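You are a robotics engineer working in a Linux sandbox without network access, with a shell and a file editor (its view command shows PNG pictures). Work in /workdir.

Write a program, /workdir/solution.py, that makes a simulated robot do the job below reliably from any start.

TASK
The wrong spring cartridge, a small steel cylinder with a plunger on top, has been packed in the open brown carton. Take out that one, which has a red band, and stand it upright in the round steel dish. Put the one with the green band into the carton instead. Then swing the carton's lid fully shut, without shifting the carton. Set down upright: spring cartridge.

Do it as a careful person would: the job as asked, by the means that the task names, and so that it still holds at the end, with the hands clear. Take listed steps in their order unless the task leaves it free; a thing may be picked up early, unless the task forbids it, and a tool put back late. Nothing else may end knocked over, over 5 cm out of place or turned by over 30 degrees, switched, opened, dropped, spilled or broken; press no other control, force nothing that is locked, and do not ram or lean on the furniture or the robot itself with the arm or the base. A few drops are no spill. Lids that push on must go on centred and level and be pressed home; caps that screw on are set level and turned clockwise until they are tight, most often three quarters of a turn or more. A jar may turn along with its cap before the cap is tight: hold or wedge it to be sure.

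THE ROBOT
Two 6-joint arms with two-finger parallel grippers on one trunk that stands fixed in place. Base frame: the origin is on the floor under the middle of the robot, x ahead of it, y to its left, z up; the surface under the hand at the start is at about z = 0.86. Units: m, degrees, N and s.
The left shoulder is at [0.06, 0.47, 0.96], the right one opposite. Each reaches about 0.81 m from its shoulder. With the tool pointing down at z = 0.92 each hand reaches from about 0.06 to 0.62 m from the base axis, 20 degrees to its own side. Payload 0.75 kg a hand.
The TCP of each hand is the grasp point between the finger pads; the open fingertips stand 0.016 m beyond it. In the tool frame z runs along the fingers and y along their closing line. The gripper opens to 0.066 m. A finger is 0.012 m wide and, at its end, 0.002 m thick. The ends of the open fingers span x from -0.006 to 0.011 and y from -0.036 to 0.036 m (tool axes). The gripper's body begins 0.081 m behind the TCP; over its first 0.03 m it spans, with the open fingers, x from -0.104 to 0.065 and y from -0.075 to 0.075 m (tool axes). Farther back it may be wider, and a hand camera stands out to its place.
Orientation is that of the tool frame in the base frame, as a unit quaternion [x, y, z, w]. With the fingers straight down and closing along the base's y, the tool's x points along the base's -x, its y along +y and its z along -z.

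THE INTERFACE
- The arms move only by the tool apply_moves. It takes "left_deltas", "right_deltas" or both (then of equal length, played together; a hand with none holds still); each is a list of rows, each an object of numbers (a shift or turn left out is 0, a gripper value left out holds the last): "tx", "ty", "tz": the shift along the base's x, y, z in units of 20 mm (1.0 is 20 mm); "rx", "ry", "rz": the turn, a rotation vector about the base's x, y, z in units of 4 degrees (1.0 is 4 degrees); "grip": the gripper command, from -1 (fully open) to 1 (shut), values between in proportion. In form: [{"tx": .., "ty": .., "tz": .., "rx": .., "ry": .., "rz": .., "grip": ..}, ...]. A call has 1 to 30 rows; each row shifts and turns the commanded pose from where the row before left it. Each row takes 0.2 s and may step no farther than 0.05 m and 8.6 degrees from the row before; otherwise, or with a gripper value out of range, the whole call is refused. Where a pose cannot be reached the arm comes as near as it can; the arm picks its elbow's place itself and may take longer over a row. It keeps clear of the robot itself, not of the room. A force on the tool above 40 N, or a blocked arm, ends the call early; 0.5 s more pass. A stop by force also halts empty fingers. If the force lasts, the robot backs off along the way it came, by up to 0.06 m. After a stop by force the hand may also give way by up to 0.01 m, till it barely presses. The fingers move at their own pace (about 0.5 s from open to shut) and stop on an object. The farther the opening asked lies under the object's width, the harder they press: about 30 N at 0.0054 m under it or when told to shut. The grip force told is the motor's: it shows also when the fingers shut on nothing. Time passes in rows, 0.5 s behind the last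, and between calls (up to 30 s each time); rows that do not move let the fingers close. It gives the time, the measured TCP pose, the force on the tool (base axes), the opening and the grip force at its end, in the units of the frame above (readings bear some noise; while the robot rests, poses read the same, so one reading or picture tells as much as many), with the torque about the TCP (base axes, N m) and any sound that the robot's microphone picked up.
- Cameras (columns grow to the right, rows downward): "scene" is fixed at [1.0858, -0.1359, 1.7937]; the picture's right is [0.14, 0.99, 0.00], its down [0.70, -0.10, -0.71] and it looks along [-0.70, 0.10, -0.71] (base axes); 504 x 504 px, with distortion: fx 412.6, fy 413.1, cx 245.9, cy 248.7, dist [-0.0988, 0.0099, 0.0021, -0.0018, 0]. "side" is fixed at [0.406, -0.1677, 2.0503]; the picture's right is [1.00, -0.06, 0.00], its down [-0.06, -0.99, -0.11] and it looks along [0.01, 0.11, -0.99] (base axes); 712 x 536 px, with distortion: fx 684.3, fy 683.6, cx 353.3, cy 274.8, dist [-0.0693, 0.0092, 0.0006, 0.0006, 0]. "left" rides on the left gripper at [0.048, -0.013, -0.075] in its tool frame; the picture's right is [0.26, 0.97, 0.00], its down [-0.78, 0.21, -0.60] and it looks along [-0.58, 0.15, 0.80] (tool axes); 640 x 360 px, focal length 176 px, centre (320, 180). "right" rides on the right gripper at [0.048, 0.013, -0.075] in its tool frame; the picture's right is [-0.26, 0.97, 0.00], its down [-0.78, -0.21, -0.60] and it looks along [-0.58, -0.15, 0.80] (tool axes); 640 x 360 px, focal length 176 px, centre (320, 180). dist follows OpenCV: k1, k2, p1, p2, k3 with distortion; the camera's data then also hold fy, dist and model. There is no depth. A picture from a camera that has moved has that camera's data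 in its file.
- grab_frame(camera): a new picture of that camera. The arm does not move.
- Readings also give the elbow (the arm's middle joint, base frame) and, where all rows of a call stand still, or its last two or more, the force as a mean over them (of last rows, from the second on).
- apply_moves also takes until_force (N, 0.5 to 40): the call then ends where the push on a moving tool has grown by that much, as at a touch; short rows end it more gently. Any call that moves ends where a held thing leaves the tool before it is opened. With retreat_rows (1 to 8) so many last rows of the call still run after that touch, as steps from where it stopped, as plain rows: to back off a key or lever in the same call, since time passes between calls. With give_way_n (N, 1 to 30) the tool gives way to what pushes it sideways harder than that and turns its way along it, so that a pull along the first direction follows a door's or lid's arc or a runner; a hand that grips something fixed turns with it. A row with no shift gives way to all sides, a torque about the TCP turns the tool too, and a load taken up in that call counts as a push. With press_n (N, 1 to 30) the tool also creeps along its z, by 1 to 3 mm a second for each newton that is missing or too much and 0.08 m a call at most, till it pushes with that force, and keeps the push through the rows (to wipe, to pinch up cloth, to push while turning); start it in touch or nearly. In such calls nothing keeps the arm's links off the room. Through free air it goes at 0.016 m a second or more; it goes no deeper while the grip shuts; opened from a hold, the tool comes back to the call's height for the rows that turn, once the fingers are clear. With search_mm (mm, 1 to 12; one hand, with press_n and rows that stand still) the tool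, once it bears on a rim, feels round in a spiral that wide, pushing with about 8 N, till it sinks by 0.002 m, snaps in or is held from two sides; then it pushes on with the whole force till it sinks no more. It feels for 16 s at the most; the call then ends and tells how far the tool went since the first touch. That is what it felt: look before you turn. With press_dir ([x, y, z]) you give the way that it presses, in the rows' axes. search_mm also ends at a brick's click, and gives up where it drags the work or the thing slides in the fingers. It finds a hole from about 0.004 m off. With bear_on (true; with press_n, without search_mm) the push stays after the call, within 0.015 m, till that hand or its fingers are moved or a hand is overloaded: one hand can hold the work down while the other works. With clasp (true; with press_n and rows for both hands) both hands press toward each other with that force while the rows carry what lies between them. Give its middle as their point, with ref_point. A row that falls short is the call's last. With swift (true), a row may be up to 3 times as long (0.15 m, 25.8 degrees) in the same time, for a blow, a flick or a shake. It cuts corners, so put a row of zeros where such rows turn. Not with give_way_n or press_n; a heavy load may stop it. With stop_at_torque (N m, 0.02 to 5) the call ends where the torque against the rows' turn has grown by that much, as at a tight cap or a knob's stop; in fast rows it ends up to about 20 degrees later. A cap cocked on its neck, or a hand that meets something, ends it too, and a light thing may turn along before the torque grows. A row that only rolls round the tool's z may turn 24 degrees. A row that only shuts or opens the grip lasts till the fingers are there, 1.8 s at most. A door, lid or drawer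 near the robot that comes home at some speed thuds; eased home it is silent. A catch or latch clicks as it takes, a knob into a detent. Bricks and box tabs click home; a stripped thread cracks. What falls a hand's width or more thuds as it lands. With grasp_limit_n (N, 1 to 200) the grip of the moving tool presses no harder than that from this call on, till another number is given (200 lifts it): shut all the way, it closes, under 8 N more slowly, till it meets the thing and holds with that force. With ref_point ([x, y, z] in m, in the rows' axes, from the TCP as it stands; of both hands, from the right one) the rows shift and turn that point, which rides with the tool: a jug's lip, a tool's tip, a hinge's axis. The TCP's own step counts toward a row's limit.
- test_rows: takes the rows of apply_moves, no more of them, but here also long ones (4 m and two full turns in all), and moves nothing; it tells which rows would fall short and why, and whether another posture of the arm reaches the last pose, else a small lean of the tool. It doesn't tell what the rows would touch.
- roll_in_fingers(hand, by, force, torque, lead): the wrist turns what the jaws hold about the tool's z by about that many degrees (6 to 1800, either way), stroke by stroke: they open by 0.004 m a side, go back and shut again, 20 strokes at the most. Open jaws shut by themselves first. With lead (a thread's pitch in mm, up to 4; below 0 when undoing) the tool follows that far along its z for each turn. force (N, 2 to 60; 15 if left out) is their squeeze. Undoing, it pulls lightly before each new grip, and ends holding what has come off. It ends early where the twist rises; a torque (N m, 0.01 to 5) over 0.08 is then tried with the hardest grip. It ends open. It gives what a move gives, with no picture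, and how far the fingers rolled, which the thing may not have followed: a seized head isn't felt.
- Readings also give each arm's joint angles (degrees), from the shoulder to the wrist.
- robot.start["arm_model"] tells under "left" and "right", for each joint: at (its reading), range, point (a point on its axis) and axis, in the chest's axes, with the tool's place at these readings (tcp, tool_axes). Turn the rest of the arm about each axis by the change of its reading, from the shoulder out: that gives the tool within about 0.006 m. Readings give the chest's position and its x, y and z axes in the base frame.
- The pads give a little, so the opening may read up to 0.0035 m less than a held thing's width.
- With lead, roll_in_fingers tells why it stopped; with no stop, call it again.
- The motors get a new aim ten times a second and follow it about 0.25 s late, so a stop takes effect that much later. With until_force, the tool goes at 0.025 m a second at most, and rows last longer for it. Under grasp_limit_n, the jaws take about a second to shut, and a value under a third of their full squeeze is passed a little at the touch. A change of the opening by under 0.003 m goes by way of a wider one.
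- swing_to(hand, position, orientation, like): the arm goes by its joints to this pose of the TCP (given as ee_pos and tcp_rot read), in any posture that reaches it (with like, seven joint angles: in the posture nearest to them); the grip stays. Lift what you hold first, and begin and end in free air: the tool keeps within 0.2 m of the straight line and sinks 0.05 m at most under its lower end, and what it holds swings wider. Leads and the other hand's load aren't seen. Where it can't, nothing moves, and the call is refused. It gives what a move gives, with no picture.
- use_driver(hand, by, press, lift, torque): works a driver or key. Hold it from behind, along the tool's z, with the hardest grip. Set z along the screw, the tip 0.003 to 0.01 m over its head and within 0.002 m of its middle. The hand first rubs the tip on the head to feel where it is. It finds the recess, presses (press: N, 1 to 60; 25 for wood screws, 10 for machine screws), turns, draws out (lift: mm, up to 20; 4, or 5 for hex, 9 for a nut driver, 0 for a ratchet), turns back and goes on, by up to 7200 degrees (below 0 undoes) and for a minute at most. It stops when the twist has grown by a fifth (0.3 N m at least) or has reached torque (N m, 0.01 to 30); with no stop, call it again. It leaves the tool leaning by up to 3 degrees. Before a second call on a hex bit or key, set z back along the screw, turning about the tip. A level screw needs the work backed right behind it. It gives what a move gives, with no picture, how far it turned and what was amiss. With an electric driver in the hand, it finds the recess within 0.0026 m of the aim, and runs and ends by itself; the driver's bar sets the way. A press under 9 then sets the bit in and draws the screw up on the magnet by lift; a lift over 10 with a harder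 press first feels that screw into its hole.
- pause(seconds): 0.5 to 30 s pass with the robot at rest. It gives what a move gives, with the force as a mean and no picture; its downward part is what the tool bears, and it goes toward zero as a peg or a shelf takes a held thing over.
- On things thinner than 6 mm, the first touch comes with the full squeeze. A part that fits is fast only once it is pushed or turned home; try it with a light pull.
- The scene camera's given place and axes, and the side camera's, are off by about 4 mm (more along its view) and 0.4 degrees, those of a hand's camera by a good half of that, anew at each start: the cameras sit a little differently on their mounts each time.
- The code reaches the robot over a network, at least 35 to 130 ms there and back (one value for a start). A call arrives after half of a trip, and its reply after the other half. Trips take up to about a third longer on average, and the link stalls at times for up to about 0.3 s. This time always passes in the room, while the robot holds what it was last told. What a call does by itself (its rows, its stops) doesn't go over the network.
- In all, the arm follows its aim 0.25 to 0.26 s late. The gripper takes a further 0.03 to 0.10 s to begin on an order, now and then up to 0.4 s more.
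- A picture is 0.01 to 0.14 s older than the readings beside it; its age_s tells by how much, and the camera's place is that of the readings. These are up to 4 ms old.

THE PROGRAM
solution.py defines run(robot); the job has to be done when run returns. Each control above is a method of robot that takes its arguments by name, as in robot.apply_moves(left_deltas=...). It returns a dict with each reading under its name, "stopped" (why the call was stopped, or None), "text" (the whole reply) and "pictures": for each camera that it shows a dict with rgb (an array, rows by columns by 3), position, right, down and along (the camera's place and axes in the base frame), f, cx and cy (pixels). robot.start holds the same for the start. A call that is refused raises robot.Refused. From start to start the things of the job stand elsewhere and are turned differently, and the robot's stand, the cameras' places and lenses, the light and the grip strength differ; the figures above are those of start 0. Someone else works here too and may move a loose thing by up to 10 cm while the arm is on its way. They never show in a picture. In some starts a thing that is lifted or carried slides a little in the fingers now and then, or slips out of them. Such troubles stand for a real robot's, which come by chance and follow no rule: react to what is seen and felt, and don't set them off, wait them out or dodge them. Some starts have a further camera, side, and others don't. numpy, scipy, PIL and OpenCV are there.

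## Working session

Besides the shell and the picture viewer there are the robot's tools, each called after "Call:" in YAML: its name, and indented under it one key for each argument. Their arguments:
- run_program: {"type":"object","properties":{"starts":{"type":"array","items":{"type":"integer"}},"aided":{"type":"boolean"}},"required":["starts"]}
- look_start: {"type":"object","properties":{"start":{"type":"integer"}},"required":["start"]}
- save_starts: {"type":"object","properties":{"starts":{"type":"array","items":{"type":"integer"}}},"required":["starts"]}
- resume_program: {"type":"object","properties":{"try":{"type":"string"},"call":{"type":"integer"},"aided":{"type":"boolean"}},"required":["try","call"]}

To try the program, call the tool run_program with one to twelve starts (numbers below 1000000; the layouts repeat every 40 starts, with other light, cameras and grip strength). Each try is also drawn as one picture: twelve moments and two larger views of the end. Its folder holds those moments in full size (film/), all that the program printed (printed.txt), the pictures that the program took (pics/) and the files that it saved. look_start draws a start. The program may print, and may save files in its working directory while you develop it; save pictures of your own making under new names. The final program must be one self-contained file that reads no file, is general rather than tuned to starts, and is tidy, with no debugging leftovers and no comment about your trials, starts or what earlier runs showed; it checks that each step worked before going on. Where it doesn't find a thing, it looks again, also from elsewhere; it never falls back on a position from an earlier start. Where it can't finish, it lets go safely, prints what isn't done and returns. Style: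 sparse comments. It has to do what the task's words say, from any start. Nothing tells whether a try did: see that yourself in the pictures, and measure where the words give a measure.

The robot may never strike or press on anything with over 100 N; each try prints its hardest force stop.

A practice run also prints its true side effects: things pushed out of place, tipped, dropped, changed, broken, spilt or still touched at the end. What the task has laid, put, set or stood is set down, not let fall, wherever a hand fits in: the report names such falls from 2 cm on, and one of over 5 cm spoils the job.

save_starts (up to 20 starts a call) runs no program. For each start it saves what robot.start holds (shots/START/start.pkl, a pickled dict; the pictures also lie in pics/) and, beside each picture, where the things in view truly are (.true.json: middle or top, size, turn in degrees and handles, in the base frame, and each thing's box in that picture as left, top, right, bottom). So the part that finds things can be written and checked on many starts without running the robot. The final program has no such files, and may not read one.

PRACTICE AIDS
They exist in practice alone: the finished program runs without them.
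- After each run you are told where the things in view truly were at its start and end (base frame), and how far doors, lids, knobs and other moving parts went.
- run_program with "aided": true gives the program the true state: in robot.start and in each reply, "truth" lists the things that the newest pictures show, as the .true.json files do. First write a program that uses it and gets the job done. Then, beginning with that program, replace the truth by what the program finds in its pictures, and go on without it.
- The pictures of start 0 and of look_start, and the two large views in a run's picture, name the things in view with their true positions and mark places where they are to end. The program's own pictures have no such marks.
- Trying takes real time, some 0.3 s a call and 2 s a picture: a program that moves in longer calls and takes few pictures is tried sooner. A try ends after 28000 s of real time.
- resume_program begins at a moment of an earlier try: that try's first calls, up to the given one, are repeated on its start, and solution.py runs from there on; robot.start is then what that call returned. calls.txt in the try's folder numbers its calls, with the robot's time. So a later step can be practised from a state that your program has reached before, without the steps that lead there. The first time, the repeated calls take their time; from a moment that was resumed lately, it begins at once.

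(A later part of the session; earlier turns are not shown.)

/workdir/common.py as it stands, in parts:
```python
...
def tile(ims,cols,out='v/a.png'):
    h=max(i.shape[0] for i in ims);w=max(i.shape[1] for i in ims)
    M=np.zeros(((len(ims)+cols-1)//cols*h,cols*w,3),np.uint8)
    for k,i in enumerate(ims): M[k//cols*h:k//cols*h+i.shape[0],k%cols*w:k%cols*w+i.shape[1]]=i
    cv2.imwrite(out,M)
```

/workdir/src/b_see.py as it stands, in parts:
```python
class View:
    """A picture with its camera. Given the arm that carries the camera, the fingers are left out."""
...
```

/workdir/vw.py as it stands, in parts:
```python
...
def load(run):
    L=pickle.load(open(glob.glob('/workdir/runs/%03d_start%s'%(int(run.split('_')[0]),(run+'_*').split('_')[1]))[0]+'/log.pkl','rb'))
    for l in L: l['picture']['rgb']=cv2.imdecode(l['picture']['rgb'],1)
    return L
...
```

Call:
run_program:
  starts: [15,16,17,18,21,25,28,29]
  aided: true

```text
start 15: the program ran to its end; ended at 227 s after 142 calls; force stops 0; side effects: none; picture: runs/019_start15/film.png
truly, at the start (base frame, m): spring cartridge middle [0.45, -0.049, 0.876], turned -90.0 degrees; dish top [0.46, -0.292, 0.874], turned -98.0 degrees; spring cartridge middle [0.26, -0.238, 0.873], turned 88.0 degrees; parts carton middle [0.45, -0.05, 0.916], turned 0.0 degrees; carton lid middle [0.45, 0.061, 1.054], turned to 110.1 degrees (shut 0.0, open 175.0); tare key middle [0.52, 0.446, 0.888], slid to -0.0 (shut 0.0, open 0.002); sample key middle [0.52, 0.42, 0.888], slid to -0.0 (shut 0.0, open 0.002); cartridge plunger middle [0.26, -0.238, 0.892], slid to -0.0 (shut 0.0, open 0.009); steel parts dish middle [0.46, -0.292, 0.881], turned -98.0 degrees; gauge zero key middle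 [0.579, 0.285, 0.985], slid to -0.0 (shut 0.0, open 0.002); gauge spindle middle [0.589, 0.285, 0.998], slid to -0.0 (shut 0.0, open 0.03); tester power switch middle [0.528, 0.62, 0.895], turned to -35.0 degrees (shut -35.0, open 35.0); lifting lever middle [0.579, 0.221, 1.044], turned to 0.0 degrees (shut 0.0, open 30.0); counting scale middle [0.61, 0.47, 0.886], turned -90.0 degrees; carton tuck flap middle [0.45, 0.077, 1.128], turned to -4.0 degrees (shut -4.0, open 35.0); bagged timing belt middle [0.62, -0.43, 0.865], turned 16.0 degrees
truly, at the end (base frame, m): spring cartridge middle [0.459, -0.292, 0.887], turned -101.0 degrees; dish top [0.46, -0.292, 0.874], turned -98.0 degrees; spring cartridge middle [0.452, -0.05, 0.876], turned -29.0 degrees; parts carton middle [0.45, -0.05, 0.916], turned 0.0 degrees; carton lid middle [0.45, -0.051, 0.973], turned to 0.3 degrees (shut 0.0, open 175.0); tare key middle [0.52, 0.446, 0.888], slid to -0.0 (shut 0.0, open 0.002); sample key middle [0.52, 0.42, 0.888], slid to -0.0 (shut 0.0, open 0.002); cartridge plunger middle [0.459, -0.292, 0.906], slid to -0.0 (shut 0.0, open 0.009); gauge zero key middle [0.579, 0.285, 0.985], slid to -0.0 (shut 0.0, open 0.002); gauge spindle middle [0.589, 0.285, 0.998], slid to -0.0 (shut 0.0, open 0.03); tester power switch middle [0.528, 0.62, 0.895], turned to -35.0 degrees (shut -35.0, open 35.0); steel parts dish middle [0.46, -0.292, 0.881], turned -98.0 degrees; lifting lever middle [0.579, 0.221, 1.044], turned to 0.0 degrees (shut 0.0, open 30.0); counting scale middle [0.61, 0.47, 0.886], turned -90.0 degrees; carton tuck flap middle [0.45, -0.126, 0.963], turned to -0.2 degrees (shut -4.0, open 35.0); height gauge middle [0.615, 0.285, 0.967], turned -90.0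 degrees
truly, parts that move: carton lid turns from 0 (shut) to 175 (open) degrees: 110.1 at the start, 0.3 to 110.2 on the way, 0.3 at the end; tare key slides from 0 (shut) to 2 (open) mm: -0 at the start, -0 to -0 on the way, -0 at the end; sample key slides from 0 (shut) to 2 (open) mm: -0 at the start, -0 to -0 on the way, -0 at the end; cartridge plunger slides from 0 (shut) to 9 (open) mm: -0 at the start, -0 to 6.2 on the way, -0 at the end; gauge zero key slides from 0 (shut) to 2 (open) mm: -0 at the start, -0 to -0 on the way, -0 at the end; gauge spindle slides from 0 (shut) to 30 (open) mm: -0 at the start, -0 to -0 on the way, -0 at the end; tester power switch turns from -35 (shut) to 35 (open) degrees: -35 at the start, -35 to -35 on the way, -35 at the end; lifting lever turns from 0 (shut) to 30 (open) degrees: 0 at the start, 0 to 0 on the way, 0 at the end
Done.

start 16: the program ran to its end; ended at 371 s after 229 calls; force stops 0; side effects: spring cartridge was let fall 3 cm into its place; picture: runs/019_start16/film.png
truly, at the start (base frame, m): spring cartridge middle [0.45, -0.049, 0.876], turned -90.0 degrees; dish top [0.413, -0.324, 0.874], turned 6.0 degrees; spring cartridge middle [0.268, -0.264, 0.873], turned 140.0 degrees; parts carton middle [0.45, -0.05, 0.916], turned 0.0 degrees; carton lid middle [0.45, 0.061, 1.054], turned to 110.1 degrees (shut 0.0, open 175.0); cartridge plunger middle [0.268, -0.264, 0.892], slid to -0.0 (shut 0.0, open 0.009); steel parts dish middle [0.413, -0.324, 0.881], turned 6.0 degrees; tare key middle [0.52, 0.446, 0.888], slid to -0.0 (shut 0.0, open 0.002); sample key middle [0.52, 0.42, 0.888], slid to -0.0 (shut 0.0, open 0.002); tester power switch middle [0.528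, 0.62, 0.895], turned to -35.0 degrees (shut -35.0, open 35.0); gauge spindle middle [0.589, 0.285, 0.998], slid to -0.0 (shut 0.0, open 0.03); lifting lever middle [0.579, 0.221, 1.044], turned to 0.0 degrees (shut 0.0, open 30.0); counting scale middle [0.61, 0.47, 0.886], turned -90.0 degrees; carton tuck flap middle [0.45, 0.077, 1.128], turned to -4.0 degrees (shut -4.0, open 35.0); bagged timing belt middle [0.62, -0.43, 0.865], turned 16.0 degrees; height gauge middle [0.615, 0.285, 0.967], turned -90.0 degrees
truly, at the end (base frame, m): spring cartridge middle [0.412, -0.319, 0.887], turned -91.0 degrees; dish top [0.413, -0.324, 0.874], turned 6.0 degrees; spring cartridge middle [0.452, -0.049, 0.876], turned -156.0 degrees; parts carton middle [0.45, -0.05, 0.916], turned 0.0 degrees; carton lid middle [0.45, -0.051, 0.972], turned to -0.0 degrees (shut 0.0, open 175.0); cartridge plunger middle [0.412, -0.319, 0.906], slid to -0.0 (shut 0.0, open 0.009); steel parts dish middle [0.413, -0.324, 0.881], turned 6.0 degrees; tare key middle [0.52, 0.446, 0.888], slid to -0.0 (shut 0.0, open 0.002); sample key middle [0.52, 0.42, 0.888], slid to -0.0 (shut 0.0, open 0.002); gauge spindle middle [0.589, 0.285, 0.998], slid to -0.0 (shut 0.0, open 0.03); tester power switch middle [0.528, 0.62, 0.895], turned to -35.0 degrees (shut -35.0, open 35.0); lifting lever middle [0.579, 0.221, 1.044], turned to 0.0 degrees (shut 0.0, open 30.0); counting scale middle [0.61, 0.47, 0.886], turned -90.0 degrees; carton tuck flap middle [0.45, -0.126, 0.962], turned to -0.6 degrees (shut -4.0, open 35.0); bagged timing belt middle [0.62, -0.43, 0.865], turned 16.0 degrees; bagged timing belt middle [0.616, -0.358, 0.867], turned -11.0 degrees
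truly, parts that move: carton lid turns from 0 (shut) to 175 (open) degrees: 110.1 at the start, -0 to 110.2 on the way, -0 at the end; cartridge plunger slides from 0 (shut) to 9 (open) mm: -0 at the start, -0 to 2.2 on the way, -0 at the end; tare key slides from 0 (shut) to 2 (open) mm: -0 at the start, -0 to -0 on the way, -0 at the end; sample key slides from 0 (shut) to 2 (open) mm: -0 at the start, -0 to -0 on the way, -0 at the end; tester power switch turns from -35 (shut) to 35 (open) degrees: -35 at the start, -35 to -35 on the way, -35 at the end; gauge spindle slides from 0 (shut) to 30 (open) mm: -0 at the start, -0 to -0 on the way, -0 at the end; lifting lever turns from 0 (shut) to 30 (open) degrees: 0 at the start, 0 to 0 on the way, 0 at the end; carton tuck flap turns from -4 (shut) to 35 (open) degrees: -4 at the start, -4 to 0.9 on the way, -0.6 at the end
Trying again: the cartridge slipped out of the fingers.
Trying again: the cartridge slipped out of the fingers.
Done.

start 17: the program ran to its end; ended at 272 s after 163 calls; force stops 2, the hardest at 40 N; side effects: none; picture: runs/019_start17/film.png
truly, at the start (base frame, m): spring cartridge middle [0.45, -0.049, 0.876], turned -90.0 degrees; dish top [0.45, -0.322, 0.874], turned -77.0 degrees; spring cartridge middle [0.318, -0.313, 0.873], turned -55.0 degrees; parts carton middle [0.45, -0.05, 0.916], turned 0.0 degrees; carton lid middle [0.45, 0.061, 1.054], turned to 110.1 degrees (shut 0.0, open 175.0); cartridge plunger middle [0.318, -0.313, 0.892], slid to -0.0 (shut 0.0, open 0.009); tare key middle [0.52, 0.446, 0.888], slid to -0.0 (shut 0.0, open 0.002); sample key middle [0.52, 0.42, 0.888], slid to -0.0 (shut 0.0, open 0.002); steel parts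 dish middle [0.45, -0.322, 0.881], turned -77.0 degrees; tester power switch middle [0.528, 0.62, 0.895], turned to -35.0 degrees (shut -35.0, open 35.0); gauge spindle middle [0.589, 0.285, 0.998], slid to -0.0 (shut 0.0, open 0.03); lifting lever middle [0.579, 0.221, 1.044], turned to 0.0 degrees (shut 0.0, open 30.0); counting scale middle [0.61, 0.47, 0.886], turned -90.0 degrees; carton tuck flap middle [0.45, 0.077, 1.128], turned to -4.0 degrees (shut -4.0, open 35.0); bagged timing belt middle [0.62, -0.43, 0.865], turned 16.0 degrees; height gauge middle [0.615, 0.285, 0.967], turned -90.0 degrees
truly, at the end (base frame, m): spring cartridge middle [0.45, -0.319, 0.887], turned -89.0 degrees; dish top [0.45, -0.322, 0.874], turned -77.0 degrees; spring cartridge middle [0.445, -0.058, 0.876], turned -5.0 degrees; parts carton middle [0.45, -0.05, 0.916], turned 0.0 degrees; carton lid middle [0.45, -0.051, 0.972], turned to -0.0 degrees (shut 0.0, open 175.0); cartridge plunger middle [0.45, -0.319, 0.906], slid to -0.0 (shut 0.0, open 0.009); tare key middle [0.52, 0.446, 0.888], slid to -0.0 (shut 0.0, open 0.002); sample key middle [0.52, 0.42, 0.888], slid to -0.0 (shut 0.0, open 0.002); steel parts dish middle [0.45, -0.322, 0.881], turned -77.0 degrees; tester power switch middle [0.528, 0.62, 0.895], turned to -35.0 degrees (shut -35.0, open 35.0); gauge spindle middle [0.589, 0.285, 0.998], slid to -0.0 (shut 0.0, open 0.03); lifting lever middle [0.579, 0.221, 1.044], turned to 0.0 degrees (shut 0.0, open 30.0); counting scale middle [0.61, 0.47, 0.886], turned -90.0 degrees; carton tuck flap middle [0.45, -0.126, 0.962], turned to -0.6 degrees (shut -4.0, open 35.0); bagged timing belt middle [0.62, -0.43, 0.865], turned 16.0 degrees; height gauge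 middle [0.615, 0.285, 0.967], turned -90.0 degrees
truly, parts that move: carton lid turns from 0 (shut) to 175 (open) degrees: 110.1 at the start, -0 to 110.1 on the way, -0 at the end; cartridge plunger slides from 0 (shut) to 9 (open) mm: -0 at the start, -0 to 0.3 on the way, -0 at the end; tare key slides from 0 (shut) to 2 (open) mm: -0 at the start, -0 to -0 on the way, -0 at the end; sample key slides from 0 (shut) to 2 (open) mm: -0 at the start, -0 to -0 on the way, -0 at the end; tester power switch turns from -35 (shut) to 35 (open) degrees: -35 at the start, -35 to -35 on the way, -35 at the end; gauge spindle slides from 0 (shut) to 30 (open) mm: -0 at the start, -0 to -0 on the way, -0 at the end; lifting lever turns from 0 (shut) to 30 (open) degrees: 0 at the start, 0 to 0 on the way, 0 at the end; carton tuck flap turns from -4 (shut) to 35 (open) degrees: -4 at the start, -4 to -0.2 on the way, -0.6 at the end
Trying again: things are not where they were seen.
Trying again: stopped in row 3 (right hand): the force on the tool passed its limit at 40 N (the readings are from after the stop); the commanded pose is now the measured one.
Trying again: stopped in row 26 (right hand): the force on the tool passed its limit at 40 N (the readings are from after the stop); the commanded pose is now the measured one.
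Done.

start 18: the program ran to its end; ended at 539 s after 346 calls; force stops 0; side effects: none; picture: runs/019_start18/film.png
truly, at the start (base frame, m): spring cartridge middle [0.45, 0.001, 0.876], turned -90.0 degrees; dish top [0.42, -0.328, 0.874], turned -32.0 degrees; spring cartridge middle [0.249, -0.161, 0.873], turned -114.0 degrees; parts carton middle [0.45, 0.0, 0.916], turned 0.0 degrees; carton lid middle [0.45, 0.111, 1.054], turned to 110.1 degrees (shut 0.0, open 175.0); steel parts dish middle [0.42, -0.328, 0.881], turned -32.0 degrees; sample key middle [0.52, 0.47, 0.888], slid to -0.0 (shut 0.0, open 0.002); tare key middle [0.52, 0.496, 0.888], slid to -0.0 (shut 0.0, open 0.002); gauge zero key middle [0.579, 0.335, 0.985], slid to -0.0 (shut 0.0, open 0.002); gauge spindle middle [0.589, 0.335, 0.998], slid to -0.0 (shut 0.0, open 0.03); lifting lever middle [0.579, 0.271, 1.044], turned to 0.0 degrees (shut 0.0, open 30.0); carton tuck flap middle [0.45, 0.127, 1.128], turned to -4.0 degrees (shut -4.0, open 35.0); tester power switch middle [0.528, 0.67, 0.895], turned to -35.0 degrees (shut -35.0, open 35.0); cartridge plunger middle [0.249, -0.161, 0.892], slid to -0.0 (shut 0.0, open 0.009); counting scale middle [0.61, 0.52, 0.886], turned -90.0 degrees; height gauge middle [0.615, 0.335, 0.967], turned -90.0 degrees
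truly, at the end (base frame, m): spring cartridge middle [0.418, -0.33, 0.887], turned -27.0 degrees; dish top [0.42, -0.328, 0.874], turned -32.0 degrees; spring cartridge middle [0.458, 0.013, 0.876], turned -108.0 degrees; parts carton middle [0.45, 0.001, 0.916], turned 0.0 degrees; carton lid middle [0.45, -0.001, 0.972], turned to -0.0 degrees (shut 0.0, open 175.0); cartridge plunger middle [0.418, -0.33, 0.906], slid to -0.0 (shut 0.0, open 0.009); steel parts dish middle [0.42, -0.328, 0.881], turned -32.0 degrees; sample key middle [0.52, 0.47, 0.888], slid to -0.0 (shut 0.0, open 0.002); tare key middle [0.52, 0.496, 0.888], slid to -0.0 (shut 0.0, open 0.002); gauge zero key middle [0.579, 0.335, 0.985], slid to -0.0 (shut 0.0, open 0.002); gauge spindle middle [0.589, 0.335, 0.998], slid to -0.0 (shut 0.0, open 0.03); lifting lever middle [0.579, 0.271, 1.044], turned to 0.0 degrees (shut 0.0, open 30.0); tester power switch middle [0.528, 0.67, 0.895], turned to -35.0 degrees (shut -35.0, open 35.0); counting scale middle [0.61, 0.52, 0.886], turned -90.0 degrees; height gauge middle [0.615, 0.335, 0.967], turned -90.0 degrees; bagged timing belt middle [0.627, -0.508, 0.865], turned 6.0 degrees
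truly, parts that move: carton lid turns from 0 (shut) to 175 (open) degrees: 110.1 at the start, -0 to 110.8 on the way, -0 at the end; sample key slides from 0 (shut) to 2 (open) mm: -0 at the start, -0 to -0 on the way, -0 at the end; tare key slides from 0 (shut) to 2 (open) mm: -0 at the start, -0 to -0 on the way, -0 at the end; gauge zero key slides from 0 (shut) to 2 (open) mm: -0 at the start, -0 to -0 on the way, -0 at the end; gauge spindle slides from 0 (shut) to 30 (open) mm: -0 at the start, -0 to -0 on the way, -0 at the end; lifting lever turns from 0 (shut) to 30 (open) degrees: 0 at the start, 0 to 0 on the way, 0 at the end; carton tuck flap turns from -4 (shut) to 35 (open) degrees: -4 at the start, -4 to -0.6 on the way, -0.6 at the end; tester power switch turns from -35 (shut) to 35 (open) degrees: -35 at the start, -35 to -35 on the way, -35 at the end
Trying again: the cartridge is out of sight.
Trying again: the cartridge slipped out of the fingers.
Trying again: stopped in row 1 (right hand): the held thing left the tool; the commanded pose is now the measured one.
Trying again: the cartridge slipped out of the fingers.
Done.

start 21: the program ran to its end; ended at 215 s after 129 calls; force stops 0; side effects: none; picture: runs/019_start21/film.png
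truly, at the start (base frame, m): spring cartridge middle [0.45, -0.049, 0.876], turned -90.0 degrees; dish top [0.432, -0.384, 0.874], turned -157.0 degrees; spring cartridge middle [0.343, -0.252, 0.873], turned 151.0 degrees; parts carton middle [0.45, -0.05, 0.916], turned 0.0 degrees; carton lid middle [0.45, 0.061, 1.054], turned to 110.1 degrees (shut 0.0, open 175.0); steel parts dish middle [0.432, -0.384, 0.881], turned -157.0 degrees; cartridge plunger middle [0.343, -0.252, 0.892], slid to -0.0 (shut 0.0, open 0.009); tare key middle [0.52, 0.446, 0.888], slid to -0.0 (shut 0.0, open 0.002); sample key middle [0.52, 0.42, 0.888], slid to -0.0 (shut 0.0, open 0.002); gauge zero key middle [0.579, 0.285, 0.985], slid to -0.0 (shut 0.0, open 0.002); gauge spindle middle [0.589, 0.285, 0.998], slid to -0.0 (shut 0.0, open 0.03); tester power switch middle [0.528, 0.62, 0.895], turned to -35.0 degrees (shut -35.0, open 35.0); lifting lever middle [0.579, 0.221, 1.044], turned to 0.0 degrees (shut 0.0, open 30.0); counting scale middle [0.61, 0.47, 0.886], turned -90.0 degrees; carton tuck flap middle [0.45, 0.077, 1.128], turned to -4.0 degrees (shut -4.0, open 35.0); bagged timing belt middle [0.62, -0.43, 0.865], turned 16.0 degrees
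truly, at the end (base frame, m): spring cartridge middle [0.43, -0.383, 0.887], turned -92.0 degrees; dish top [0.432, -0.384, 0.874], turned -157.0 degrees; spring cartridge middle [0.449, -0.051, 0.876], turned 24.0 degrees; parts carton middle [0.45, -0.05, 0.916], turned 0.0 degrees; carton lid middle [0.45, -0.051, 0.972], turned to -0.0 degrees (shut 0.0, open 175.0); cartridge plunger middle [0.43, -0.383, 0.906], slid to -0.0 (shut 0.0, open 0.009); steel parts dish middle [0.432, -0.384, 0.881], turned -157.0 degrees; tare key middle [0.52, 0.446, 0.888], slid to -0.0 (shut 0.0, open 0.002); sample key middle [0.52, 0.42, 0.888], slid to -0.0 (shut 0.0, open 0.002); gauge zero key middle [0.579, 0.285, 0.985], slid to -0.0 (shut 0.0, open 0.002); gauge spindle middle [0.589, 0.285, 0.998], slid to -0.0 (shut 0.0, open 0.03); tester power switch middle [0.528, 0.62, 0.895], turned to -35.0 degrees (shut -35.0, open 35.0); lifting lever middle [0.579, 0.221, 1.044], turned to 0.0 degrees (shut 0.0, open 30.0); counting scale middle [0.61, 0.47, 0.886], turned -90.0 degrees; carton tuck flap middle [0.45, -0.126, 0.962], turned to -0.6 degrees (shut -4.0, open 35.0); bagged timing belt middle [0.62, -0.43, 0.865], turned 16.0 degrees
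truly, parts that move: carton lid turns from 0 (shut) to 175 (open) degrees: 110.1 at the start, -0 to 110.2 on the way, -0 at the end; cartridge plunger slides from 0 (shut) to 9 (open) mm: -0 at the start, -0 to 1.6 on the way, -0 at the end; tare key slides from 0 (shut) to 2 (open) mm: -0 at the start, -0 to -0 on the way, -0 at the end; sample key slides from 0 (shut) to 2 (open) mm: -0 at the start, -0 to -0 on the way, -0 at the end; gauge zero key slides from 0 (shut) to 2 (open) mm: -0 at the start, -0 to -0 on the way, -0 at the end; gauge spindle slides from 0 (shut) to 30 (open) mm: -0 at the start, -0 to -0 on the way, -0 at the end; tester power switch turns from -35 (shut) to 35 (open) degrees: -35 at the start, -35 to -35 on the way, -35 at the end; lifting lever turns from 0 (shut) to 30 (open) degrees: 0 at the start, 0 to 0 on the way, 0 at the end
Done.

start 25: the program ran to its end; ended at 225 s after 129 calls; force stops 0; side effects: spring cartridge was let fall 2 cm into its place; picture: runs/019_start25/film.png
truly, at the start (base frame, m): spring cartridge middle [0.45, -0.049, 0.876], turned -90.0 degrees; dish top [0.393, -0.369, 0.874], turned 164.0 degrees; spring cartridge middle [0.318, -0.189, 0.873], turned 28.0 degrees; parts carton middle [0.45, -0.05, 0.916], turned 0.0 degrees; carton lid middle [0.45, 0.061, 1.054], turned to 110.1 degrees (shut 0.0, open 175.0); steel parts dish middle [0.393, -0.369, 0.881], turned 164.0 degrees; tare key middle [0.52, 0.446, 0.888], slid to -0.0 (shut 0.0, open 0.002); sample key middle [0.52, 0.42, 0.888], slid to -0.0 (shut 0.0, open 0.002); gauge spindle middle [0.589, 0.285, 0.998], slid to -0.0 (shut 0.0, open 0.03); tester power switch middle [0.528, 0.62, 0.895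], turned to -35.0 degrees (shut -35.0, open 35.0); cartridge plunger middle [0.318, -0.189, 0.892], slid to -0.0 (shut 0.0, open 0.009); lifting lever middle [0.579, 0.221, 1.044], turned to 0.0 degrees (shut 0.0, open 30.0); counting scale middle [0.61, 0.47, 0.886], turned -90.0 degrees; carton tuck flap middle [0.45, 0.077, 1.128], turned to -4.0 degrees (shut -4.0, open 35.0); bagged timing belt middle [0.62, -0.43, 0.865], turned 16.0 degrees; height gauge middle [0.615, 0.285, 0.967], turned -90.0 degrees
truly, at the end (base frame, m): spring cartridge middle [0.395, -0.368, 0.887], turned -92.0 degrees; dish top [0.393, -0.369, 0.874], turned 164.0 degrees; spring cartridge middle [0.449, -0.042, 0.876], turned -133.0 degrees; parts carton middle [0.45, -0.049, 0.916], turned 0.0 degrees; carton lid middle [0.45, -0.05, 0.972], turned to -0.0 degrees (shut 0.0, open 175.0); cartridge plunger middle [0.395, -0.368, 0.906], slid to -0.0 (shut 0.0, open 0.009); steel parts dish middle [0.393, -0.369, 0.881], turned 164.0 degrees; tare key middle [0.52, 0.446, 0.888], slid to -0.0 (shut 0.0, open 0.002); sample key middle [0.52, 0.42, 0.888], slid to -0.0 (shut 0.0, open 0.002); gauge spindle middle [0.589, 0.285, 0.998], slid to -0.0 (shut 0.0, open 0.03); tester power switch middle [0.528, 0.62, 0.895], turned to -35.0 degrees (shut -35.0, open 35.0); lifting lever middle [0.579, 0.221, 1.044], turned to 0.0 degrees (shut 0.0, open 30.0); counting scale middle [0.61, 0.47, 0.886], turned -90.0 degrees; carton tuck flap middle [0.449, -0.125, 0.962], turned to -0.6 degrees (shut -4.0, open 35.0); bagged timing belt middle [0.62, -0.43, 0.865], turned 16.0 degrees; height gauge middle [0.615, 0.285, 0.967], turned -90.0 degrees
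truly, parts that move: carton lid turns from 0 (shut) to 175 (open) degrees: 110.1 at the start, -0 to 110.1 on the way, -0 at the end; tare key slides from 0 (shut) to 2 (open) mm: -0 at the start, -0 to -0 on the way, -0 at the end; sample key slides from 0 (shut) to 2 (open) mm: -0 at the start, -0 to -0 on the way, -0 at the end; gauge spindle slides from 0 (shut) to 30 (open) mm: -0 at the start, -0 to -0 on the way, -0 at the end; tester power switch turns from -35 (shut) to 35 (open) degrees: -35 at the start, -35 to -35 on the way, -35 at the end; cartridge plunger slides from 0 (shut) to 9 (open) mm: -0 at the start, -0 to 1.8 on the way, -0 at the end; lifting lever turns from 0 (shut) to 30 (open) degrees: 0 at the start, 0 to 0 on the way, 0 at the end; carton tuck flap turns from -4 (shut) to 35 (open) degrees: -4 at the start, -4 to 0.6 on the way, -0.6 at the end
Done.

start 28: the program ran to its end; ended at 277 s after 161 calls; force stops 0; side effects: none; picture: runs/019_start28/film.png
truly, at the start (base frame, m): spring cartridge middle [0.45, -0.049, 0.876], turned -90.0 degrees; dish top [0.419, -0.305, 0.874], turned -75.0 degrees; spring cartridge middle [0.245, -0.216, 0.873], turned -124.0 degrees; parts carton middle [0.45, -0.05, 0.916], turned 0.0 degrees; carton lid middle [0.45, 0.061, 1.054], turned to 110.1 degrees (shut 0.0, open 175.0); tare key middle [0.52, 0.446, 0.888], slid to -0.0 (shut 0.0, open 0.002); steel parts dish middle [0.419, -0.305, 0.881], turned -75.0 degrees; sample key middle [0.52, 0.42, 0.888], slid to -0.0 (shut 0.0, open 0.002); cartridge plunger middle [0.245, -0.216, 0.892], slid to -0.0 (shut 0.0, open 0.009); tester power switch middle [0.528, 0.62, 0.895], turned to -35.0 degrees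 (shut -35.0, open 35.0); gauge spindle middle [0.589, 0.285, 0.998], slid to -0.0 (shut 0.0, open 0.03); lifting lever middle [0.579, 0.221, 1.044], turned to 0.0 degrees (shut 0.0, open 30.0); counting scale middle [0.61, 0.47, 0.886], turned -90.0 degrees; carton tuck flap middle [0.45, 0.077, 1.128], turned to -4.0 degrees (shut -4.0, open 35.0); bagged timing belt middle [0.62, -0.43, 0.865], turned 16.0 degrees; height gauge middle [0.615, 0.285, 0.967], turned -90.0 degrees
truly, at the end (base frame, m): spring cartridge middle [0.418, -0.308, 0.887], turned -94.0 degrees; dish top [0.419, -0.305, 0.874], turned -75.0 degrees; spring cartridge middle [0.45, -0.054, 0.876], turned 73.0 degrees; parts carton middle [0.45, -0.05, 0.916], turned 0.0 degrees; carton lid middle [0.45, -0.051, 0.972], turned to -0.0 degrees (shut 0.0, open 175.0); cartridge plunger middle [0.418, -0.308, 0.906], slid to -0.0 (shut 0.0, open 0.009); tare key middle [0.52, 0.446, 0.888], slid to -0.0 (shut 0.0, open 0.002); sample key middle [0.52, 0.42, 0.888], slid to -0.0 (shut 0.0, open 0.002); steel parts dish middle [0.419, -0.305, 0.881], turned -75.0 degrees; gauge spindle middle [0.589, 0.285, 0.998], slid to -0.0 (shut 0.0, open 0.03); tester power switch middle [0.528, 0.62, 0.895], turned to -35.0 degrees (shut -35.0, open 35.0); lifting lever middle [0.579, 0.221, 1.044], turned to 0.0 degrees (shut 0.0, open 30.0); counting scale middle [0.61, 0.47, 0.886], turned -90.0 degrees; carton tuck flap middle [0.45, -0.126, 0.962], turned to -0.6 degrees (shut -4.0, open 35.0); bagged timing belt middle [0.62, -0.43, 0.865], turned 16.0 degrees; height gauge middle [0.615, 0.285, 0.967], turned -90.0 degrees
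truly, parts that move: carton lid turns from 0 (shut) to 175 (open) degrees: 110.1 at the start, -0 to 110.2 on the way, -0 at the end; tare key slides from 0 (shut) to 2 (open) mm: -0 at the start, -0 to -0 on the way, -0 at the end; sample key slides from 0 (shut) to 2 (open) mm: -0 at the start, -0 to -0 on the way, -0 at the end; cartridge plunger slides from 0 (shut) to 9 (open) mm: -0 at the start, -0 to 0.6 on the way, -0 at the end; tester power switch turns from -35 (shut) to 35 (open) degrees: -35 at the start, -35 to -35 on the way, -35 at the end; gauge spindle slides from 0 (shut) to 30 (open) mm: -0 at the start, -0 to -0 on the way, -0 at the end; lifting lever turns from 0 (shut) to 30 (open) degrees: 0 at the start, 0 to 0 on the way, 0 at the end; carton tuck flap turns from -4 (shut) to 35 (open) degrees: -4 at the start, -4 to 0.9 on the way, -0.6 at the end
Trying again: things are not where they were seen.
Done.

start 29: the program ran to its end; ended at 246 s after 157 calls; force stops 0; side effects: spring cartridge was let fall 3 cm into its place; picture: runs/019_start29/film.png
truly, at the start (base frame, m): spring cartridge middle [0.45, -0.049, 0.876], turned -90.0 degrees; dish top [0.398, -0.344, 0.874], turned -161.0 degrees; spring cartridge middle [0.301, -0.164, 0.873], turned -103.0 degrees; parts carton middle [0.45, -0.05, 0.916], turned 0.0 degrees; carton lid middle [0.45, 0.061, 1.054], turned to 110.1 degrees (shut 0.0, open 175.0); steel parts dish middle [0.398, -0.344, 0.881], turned -161.0 degrees; sample key middle [0.52, 0.42, 0.888], slid to -0.0 (shut 0.0, open 0.002); gauge spindle middle [0.589, 0.285, 0.998], slid to -0.0 (shut 0.0, open 0.03); tester power switch middle [0.528, 0.62, 0.895], turned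 to -35.0 degrees (shut -35.0, open 35.0); lifting lever middle [0.579, 0.221, 1.044], turned to 0.0 degrees (shut 0.0, open 30.0); cartridge plunger middle [0.301, -0.164, 0.892], slid to -0.0 (shut 0.0, open 0.009); counting scale middle [0.61, 0.47, 0.886], turned -90.0 degrees; carton tuck flap middle [0.45, 0.077, 1.128], turned to -4.0 degrees (shut -4.0, open 35.0); bagged timing belt middle [0.62, -0.43, 0.865], turned 16.0 degrees; height gauge middle [0.615, 0.285, 0.967], turned -90.0 degrees; bagged timing belt middle [0.616, -0.358, 0.867], turned -11.0 degrees
truly, at the end (base frame, m): spring cartridge middle [0.395, -0.344, 0.887], turned -101.0 degrees; dish top [0.398, -0.344, 0.874], turned -161.0 degrees; spring cartridge middle [0.453, -0.03, 0.876], turned 109.0 degrees; parts carton middle [0.449, -0.051, 0.916], turned 0.0 degrees; carton lid middle [0.449, -0.052, 0.972], turned to -0.0 degrees (shut 0.0, open 175.0); cartridge plunger middle [0.395, -0.344, 0.906], slid to -0.0 (shut 0.0, open 0.009); steel parts dish middle [0.398, -0.344, 0.881], turned -161.0 degrees; sample key middle [0.52, 0.42, 0.888], slid to -0.0 (shut 0.0, open 0.002); gauge spindle middle [0.589, 0.285, 0.998], slid to -0.0 (shut 0.0, open 0.03); tester power switch middle [0.528, 0.62, 0.895], turned to -35.0 degrees (shut -35.0, open 35.0); lifting lever middle [0.579, 0.221, 1.044], turned to 0.0 degrees (shut 0.0, open 30.0); counting scale middle [0.61, 0.47, 0.886], turned -90.0 degrees; carton tuck flap middle [0.449, -0.126, 0.962], turned to -0.6 degrees (shut -4.0, open 35.0); bagged timing belt middle [0.62, -0.43, 0.865], turned 16.0 degrees; height gauge middle [0.615, 0.285, 0.967], turned -90.0 degrees; bagged timing belt middle [0.616, -0.358,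 0.867], turned -11.0 degrees
truly, parts that move: carton lid turns from 0 (shut) to 175 (open) degrees: 110.1 at the start, -0 to 110.2 on the way, -0 at the end; sample key slides from 0 (shut) to 2 (open) mm: -0 at the start, -0 to -0 on the way, -0 at the end; gauge spindle slides from 0 (shut) to 30 (open) mm: -0 at the start, -0 to -0 on the way, -0 at the end; tester power switch turns from -35 (shut) to 35 (open) degrees: -35 at the start, -35 to -35 on the way, -35 at the end; lifting lever turns from 0 (shut) to 30 (open) degrees: 0 at the start, 0 to 0 on the way, 0 at the end; cartridge plunger slides from 0 (shut) to 9 (open) mm: -0 at the start, -0 to 1.9 on the way, -0 at the end; carton tuck flap turns from -4 (shut) to 35 (open) degrees: -4 at the start, -4 to -0.1 on the way, -0.6 at the end; bagged adjusting bolt top turns from 0 (shut) to 70 (open) degrees: 0.3 at the start, 0.3 to 0.3 on the way, 0.3 at the end
Done.
```

```bash
cd /workdir && for s in 15 16 17 18 21 25 28 29; do python br.py 19_$s | cut -c1-1500; echo; done
```

```text
019_start15 choose 'r' 'head' 'dish' 19 15:pick gap0.0129 44:put dish touch -4 load ([0, -1, 34], -5) choose 'r' 'head' 'carton' 20 91:pick gap0.0129 110:put carton 125:off8 140:!!None ['heard: click'] touch -7 load ([1, -1, 36], -4) 175:swing_lid lidseen 4 3.8 204:press_lid touch -6 load None lidseen 0 0.3 227:<Done.> 227 DONE 142 {[([459, -292, 887], 0), ([452, -50, 876], 0)], [460, -292], [450, -50, 0.0], 0.3}

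019_start16 choose 'r' 'head' 'dish' 19 17:pick gap0.0129 49:put dish 73:off8 touch 3 load ([-6, -2, 54], -2) choose 'r' 'head' 'carton' 20 94:pick gap0.0126 114:put carton 117:!!SLIP 117:<the cartridge slipped out of the fingers.> choose 'r' 'body' 'stand' 6 124:pick gap0.0211 145:put stand 148:!!SLIP 148:<the cartridge slipped out of the fingers.> choose 'r' 'body' 'stand' 6 158:pick gap0.0211 178:put stand touch 1 load ([1, -2, 10], -50) choose 'r' 'head' 'carton' 20 232:pick gap0.0126 249:put carton touch -4 load ([3, 0, 33], -4) 316:swing_lid lidseen 4 3.7 347:press_lid touch 0 load None lidseen 0 -0.0 371:<Done.> 371 DONE 229 {[([412, -319, 887], 0), ([452, -49, 876], 0)], [413, -324], [450, -50, 0.0], -0.0}

019_start17 choose 'r' 'head' 'dish' 19 16:pick gap0.0127 37:put dish touch -7 load ([-2, -1, 36], -2) choose 'r' 'head' 'carton' 20 86:pick gap0.0127 102:put carton 133:<things are not where they were seen.> 137:!!stopped in row 3 (right hand): the force on the tool passed its lim 137:<stopped in row 3 (right hand): the force on the to> 137:put carton 154:!!stopped in row 26 (right hand): the force on the tool passed its li 154:<stopped in row 26 (right hand): the force on the t> 154:put carton touch -7 load ([-13, -2, 68], 5) 221:swing_lid lidseen 3 3.9 251:press_lid 260:!!None ['heard: thud'] touch 4 load None lidseen 0 -0.0 271:<Done.> 271 DONE 163 {[([450, -319, 887], 0), ([445, -58, 876], 0)], [450, -322], [450, -50, 0.0], -0.0}

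019_start18 choose 'r' 'head' 'dish' 16 17:pick 38:<the cartridge is out of sight.> choose 'r' 'head' 'dish' 1 57:pick gap0.0129 99:put dish 102:<the cartridge slipped out of the fingers.> 103:!!SLIP 103:<stopped in row 1 (right hand): the held thing left> choose 'r' 'head' 'dish' 5 122:pick gap0.0129 170:put dish 186:!!SLIP 186:<the cartridge slipped out of the fingers.> choose 'r' 'body' 'lay' 19 195:pick gap0.0271 218:put lay touch 0 load ([3, -2, 8], -110) choose 'r' 'body' 'stand' 5 262:pick gap0.0211 281:put stand touch 0 load ([0, 0, 11], -49) choose 'r' 'head' 'dish' 20 333:pick gap0.0129 357:put dish touch -6 load ([3, -1, 37], 0) choose 'r' 'head' 'carton' 15 409:pick gap0.0129 425:put carton touch -1 load ([8, -1, 29], 18) 488:swing_lid lidseen 4 3.9 516:press_lid 525:!!None ['heard: thud'] touch 4 load None lidseen 0 -0.0 538:<Done.> 538 DONE 346 {[([418, -330, 887], 0), ([458, 13, 876], 0)], [420, -328], [450, 1, 0.0], -0.0}

019_start21 choose 'r' 'head' 'dish' 19 15:pick gap0.0129 39:put dish touch -6 load ([-1, -1, 37], -6) choose 'r' 'head' 'carton' 20 91:pick gap0.0129 107:put carton 133:off8 touch 3 load ([-2, 0, 46], -20) 166:swing_lid lidseen 3 3.8 194:press_lid touch 5 load None lidseen 0 -0.0 215:<Done.> 215 DONE 129 {[([430, -383, 887], 0), ([449, -51, 876], 0)], [432, -384], [450, -50, 0.0], -0.0}

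019_start25 choose 'r' 'head' 'dish' 19 16:pick gap0.0129 44:put dish touch -5 load ([-1, -1, 34], -3) choose 'r' 'head' 'carton' 20 96:pick gap0.0129 113:put carton touch -6 load ([-10, -3, 66], -1) 173:swing_lid lidseen 3 1.2 201:press_lid touch 12 load None lidseen 0 -0.0 225:<Done.> 225 DONE 129 {[([395, -368, 887], 0), ([449, -42, 876], 0)], [393, -369], [450, -49, 0.0], -0.0}

019_start28 choose 'r' 'head' 'dish' 19 16:pick gap0.0127 42:put dish touch -7 load ([-3, -1, 39], -4) choose 'r' 'head' 'carton' 20 107:pick gap0.0127 122:put carton 143:<things are not where they were seen.> 156:put carton touch -8 load ([-6, -3, 58], -5) 227:swing_lid lidseen 1 3.9 255:press_lid touch 0 load None lidseen 0 -0.0 276:<Done.> 276 DONE 161 {[([418, -308, 887], 0), ([450, -54, 876], 0)], [419, -305], [450, -50, 0.0], -0.0}

019_start29 choose 'r' 'head' 'dish' 19 15:pick gap0.0127 40:put dish touch -6 load ([0, 0, 34], -3) choose 'r' 'head' 'carton' 19 99:pick gap0.0127 117:put carton touch 5 load ([-5, -2, 55], -16) 186:swing_lid lidseen 4 3.9 217:press_lid touch 5 load None lidseen 0 -0.0 245:<Done.> 245 DONE 157 {[([395, -344, 887], 0), ([453, -30, 876], 0)], [398, -344], [449, -51, 0.0], -0.0}
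```

```bash
cd /workdir && python br.py 19_25 108 150 | grep -v -E "way|route" | cut -c1-200; cat vw.py
```

```text
 111.3 #20 call 69 right {[([395, -368, 887], 0), ([318, -189, 873], 0)], [393, -369], [450, -50, 0.0], 110.1}
 111.3    at [ 323 -188  906] want [ 323 -190  906][57 -4  0] dz 0 E [ 1.5 -0.7 -0.6] gap 0.0458
 111.3    cart [ 320 -191  875] moved [-1  1 -1] axis [-1. -2. 57.] fit 0.59 red -0.14
 113.1 grip 0 0.0129 [ 324 -189  905]
 113.1 BEGIN put
 113.1    drop carton 18 [448 -50 908][-108   -4    0]
 113.1    drop carton 18 [448 -50 908][-108   -4    0]
 127.6 #21 call 78 right {[([395, -368, 887], 0), ([433, -86, 1018], 3)], [393, -369], [450, -50, 0.0], 110.1}
 127.6    at [ 433  -93 1053] want [ 434  -93 1058][-108  -10    0] dz 1 E [ 1.5 -0.7 -0.6] gap 0.0129
 127.6    hand [-3  5  2] [-0.1  0.5  0. ] 0.73
 127.6    cart [ 437  -86 1024] moved [ 2  1 -2] axis [10. 11. 55.] fit 0.36 red 0.0
 127.6    cart [ 436  -87 1018] moved [ 1  0 -1] axis [10. 11. 55.] fit 0.32 red 0.0
 127.6    cart [ 434  -91 1010] moved [-1 -3  0] axis [ 2. -2. 57.] fit 0.53 red -0.17
 127.6    cart [ 433  -91 1005] moved [-2 -4  2] axis [-1. -3. 57.] fit 0.54 red -0.19
 127.6    drop carton 20 [451 -53 923][-103   -6    0]
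 134.4 #22 call 83 right {[([395, -368, 887], 0), ([446, -69, 977], 3)], [393, -369], [450, -50, 0.0], 110.1}
 134.4    at [ 446  -77 1013] want [ 446  -76 1013][-103   -9    0] dz 3 E [ 1.4 -0.2 -0.6] gap 0.0129
 134.4    hand [1 0 0] [ 0.   0.2 -0.2] 0.73
 134.4    cart [447 -71 967] moved [ 0  3 -2] axis [ 4. 12. 56.] fit 0.36 red 0.0
 134.4    cart [446 -75 963] moved [-1  0  2] axis [-1. -4. 57.] fit 0.53 red -0.15
 134.4    cart [444 -76 952] moved [-3 -1  0] axis [ 2. -5. 57.] fit 0.52 red -0.15
 134.4    cart [443 -77 945] moved [-4 -2  0] axis [ 0. -7. 57.] fit 0.51 red -0.16
 137.5 #23 call 85 right {[([395, -368, 887], 0), ([447, -59, 937], 1)], [393, -369], [450, -50, 0.0], 110.1}
 137.5    at [448 -65 974] want [448 -63 974][-103   -6    0] dz 2 E [ 1.4  0.1 -0.8] gap 0.0129
 137.5    hand [ 2 -1  0] [ 0.3  0.8 -0. ] 0.71
 137.5    cart [445 -62 924] moved [0 3 1] axis [ 9. 14. 55.] fit 0.29 red 0.0
 137.5    cart [445 -63 911] moved [-1  2 -4] axis [ 7. 12. 55.] fit 0.29 red 0.0
 137.5    cart [443 -68 908] moved [-3 -3  1] axis [ 2. -4. 57.] fit 0.48 red -0.1
 137.5    cart [442 -69 902] moved [-4 -4  3] axis [ 1. -4. 57.] fit 0.48 red -0.09
 140.3 #24 call 87 right {[([395, -368, 887], 0), ([449, -45, 920], 1)], [393, -369], [450, -50, 0.0], 110.1}
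 140.3    at [449 -50 957] want [451 -49 960][-103   -6    0] dz 2 E [ 1.7  0.9 -0.8] gap 0.0129
 140.3    hand [-1  1  0] [-0.2 -0.3  0.1] 0.67
 140.3    cart [444 -54 890] moved [ 0  0 -1] axis [ 1. -3. 57.] fit 0.47 red -0.09
 140.3    cart [444 -56 882] moved [-1 -1 -1] axis [ 0. -5. 57.] fit 0.46 red -0.1
 140.3    cart [443 -57 876] moved [-2 -3  1] axis [-1. -6. 57.] fit 0.47 red -0.11
 140.3    cart [442 -58 870] moved [-3 -4  3] axis [-1. -6. 57.] fit 0.46 red -0.1
 147.1 touch -6 load ([-10, -3, 66], -1)
 149.1 grip 0.046 0.0458 [450 -48 937]
 149.1 BEGIN survey

from common import *
# python vw.py RUN cols scale idx...
def load(run):
    L=pickle.load(open(glob.glob('/workdir/runs/%03d_start%s'%(int(run.split('_')[0]),(run+'_*').split('_')[1]))[0]+'/log.pkl','rb'))
    for l in L: l['picture']['rgb']=cv2.imdecode(l['picture']['rgb'],1)
    return L
if __name__=='__main__':
    L=load(sys.argv[1]);ims=[];k=float(sys.argv[3])
    for i in map(int,sys.argv[4:]):
        l=L[i];im=cv2.resize(((l['picture']['rgb'][...,::-1]/255)**0.75*255).astype(np.uint8),None,fx=k,fy=k,interpolation=cv2.INTER_CUBIC)
        for P in l['fits']:
            for p in P.reshape(-1,2)[::2]:
                if abs(p).max()<5000: cv2.circle(im,tuple(((p+0.5)*k-0.5).round().astype(int).tolist()),1,(0,255,255),-1)
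        cv2.putText(im,f"{i%len(L)} t{l['t']:.0f}",(5,18),0,0.6,(0,0,255),2);ims.append(im)
    tile(ims,int(sys.argv[2]))
```

```bash
cd /workdir && cat > t_ld.py <<'E'
from vw import *
ims=[]
for a in sys.argv[1:]:
    run,i=a.split(':');l=load(run)[int(i)];v=View(l['picture'])
    im=((l['picture']['rgb'][...,::-1]/255)**0.7*255).astype(np.uint8)[130:290,240:400]
    ims.append(cv2.resize(im,None,fx=3,fy=3,interpolation=cv2.INTER_CUBIC))
tile(ims,3)
E
python t_ld.py 19_25:21 19_25:22 19_25:24 19_25:8 19_25:9 19_25:11
```

```text
(no output)
```

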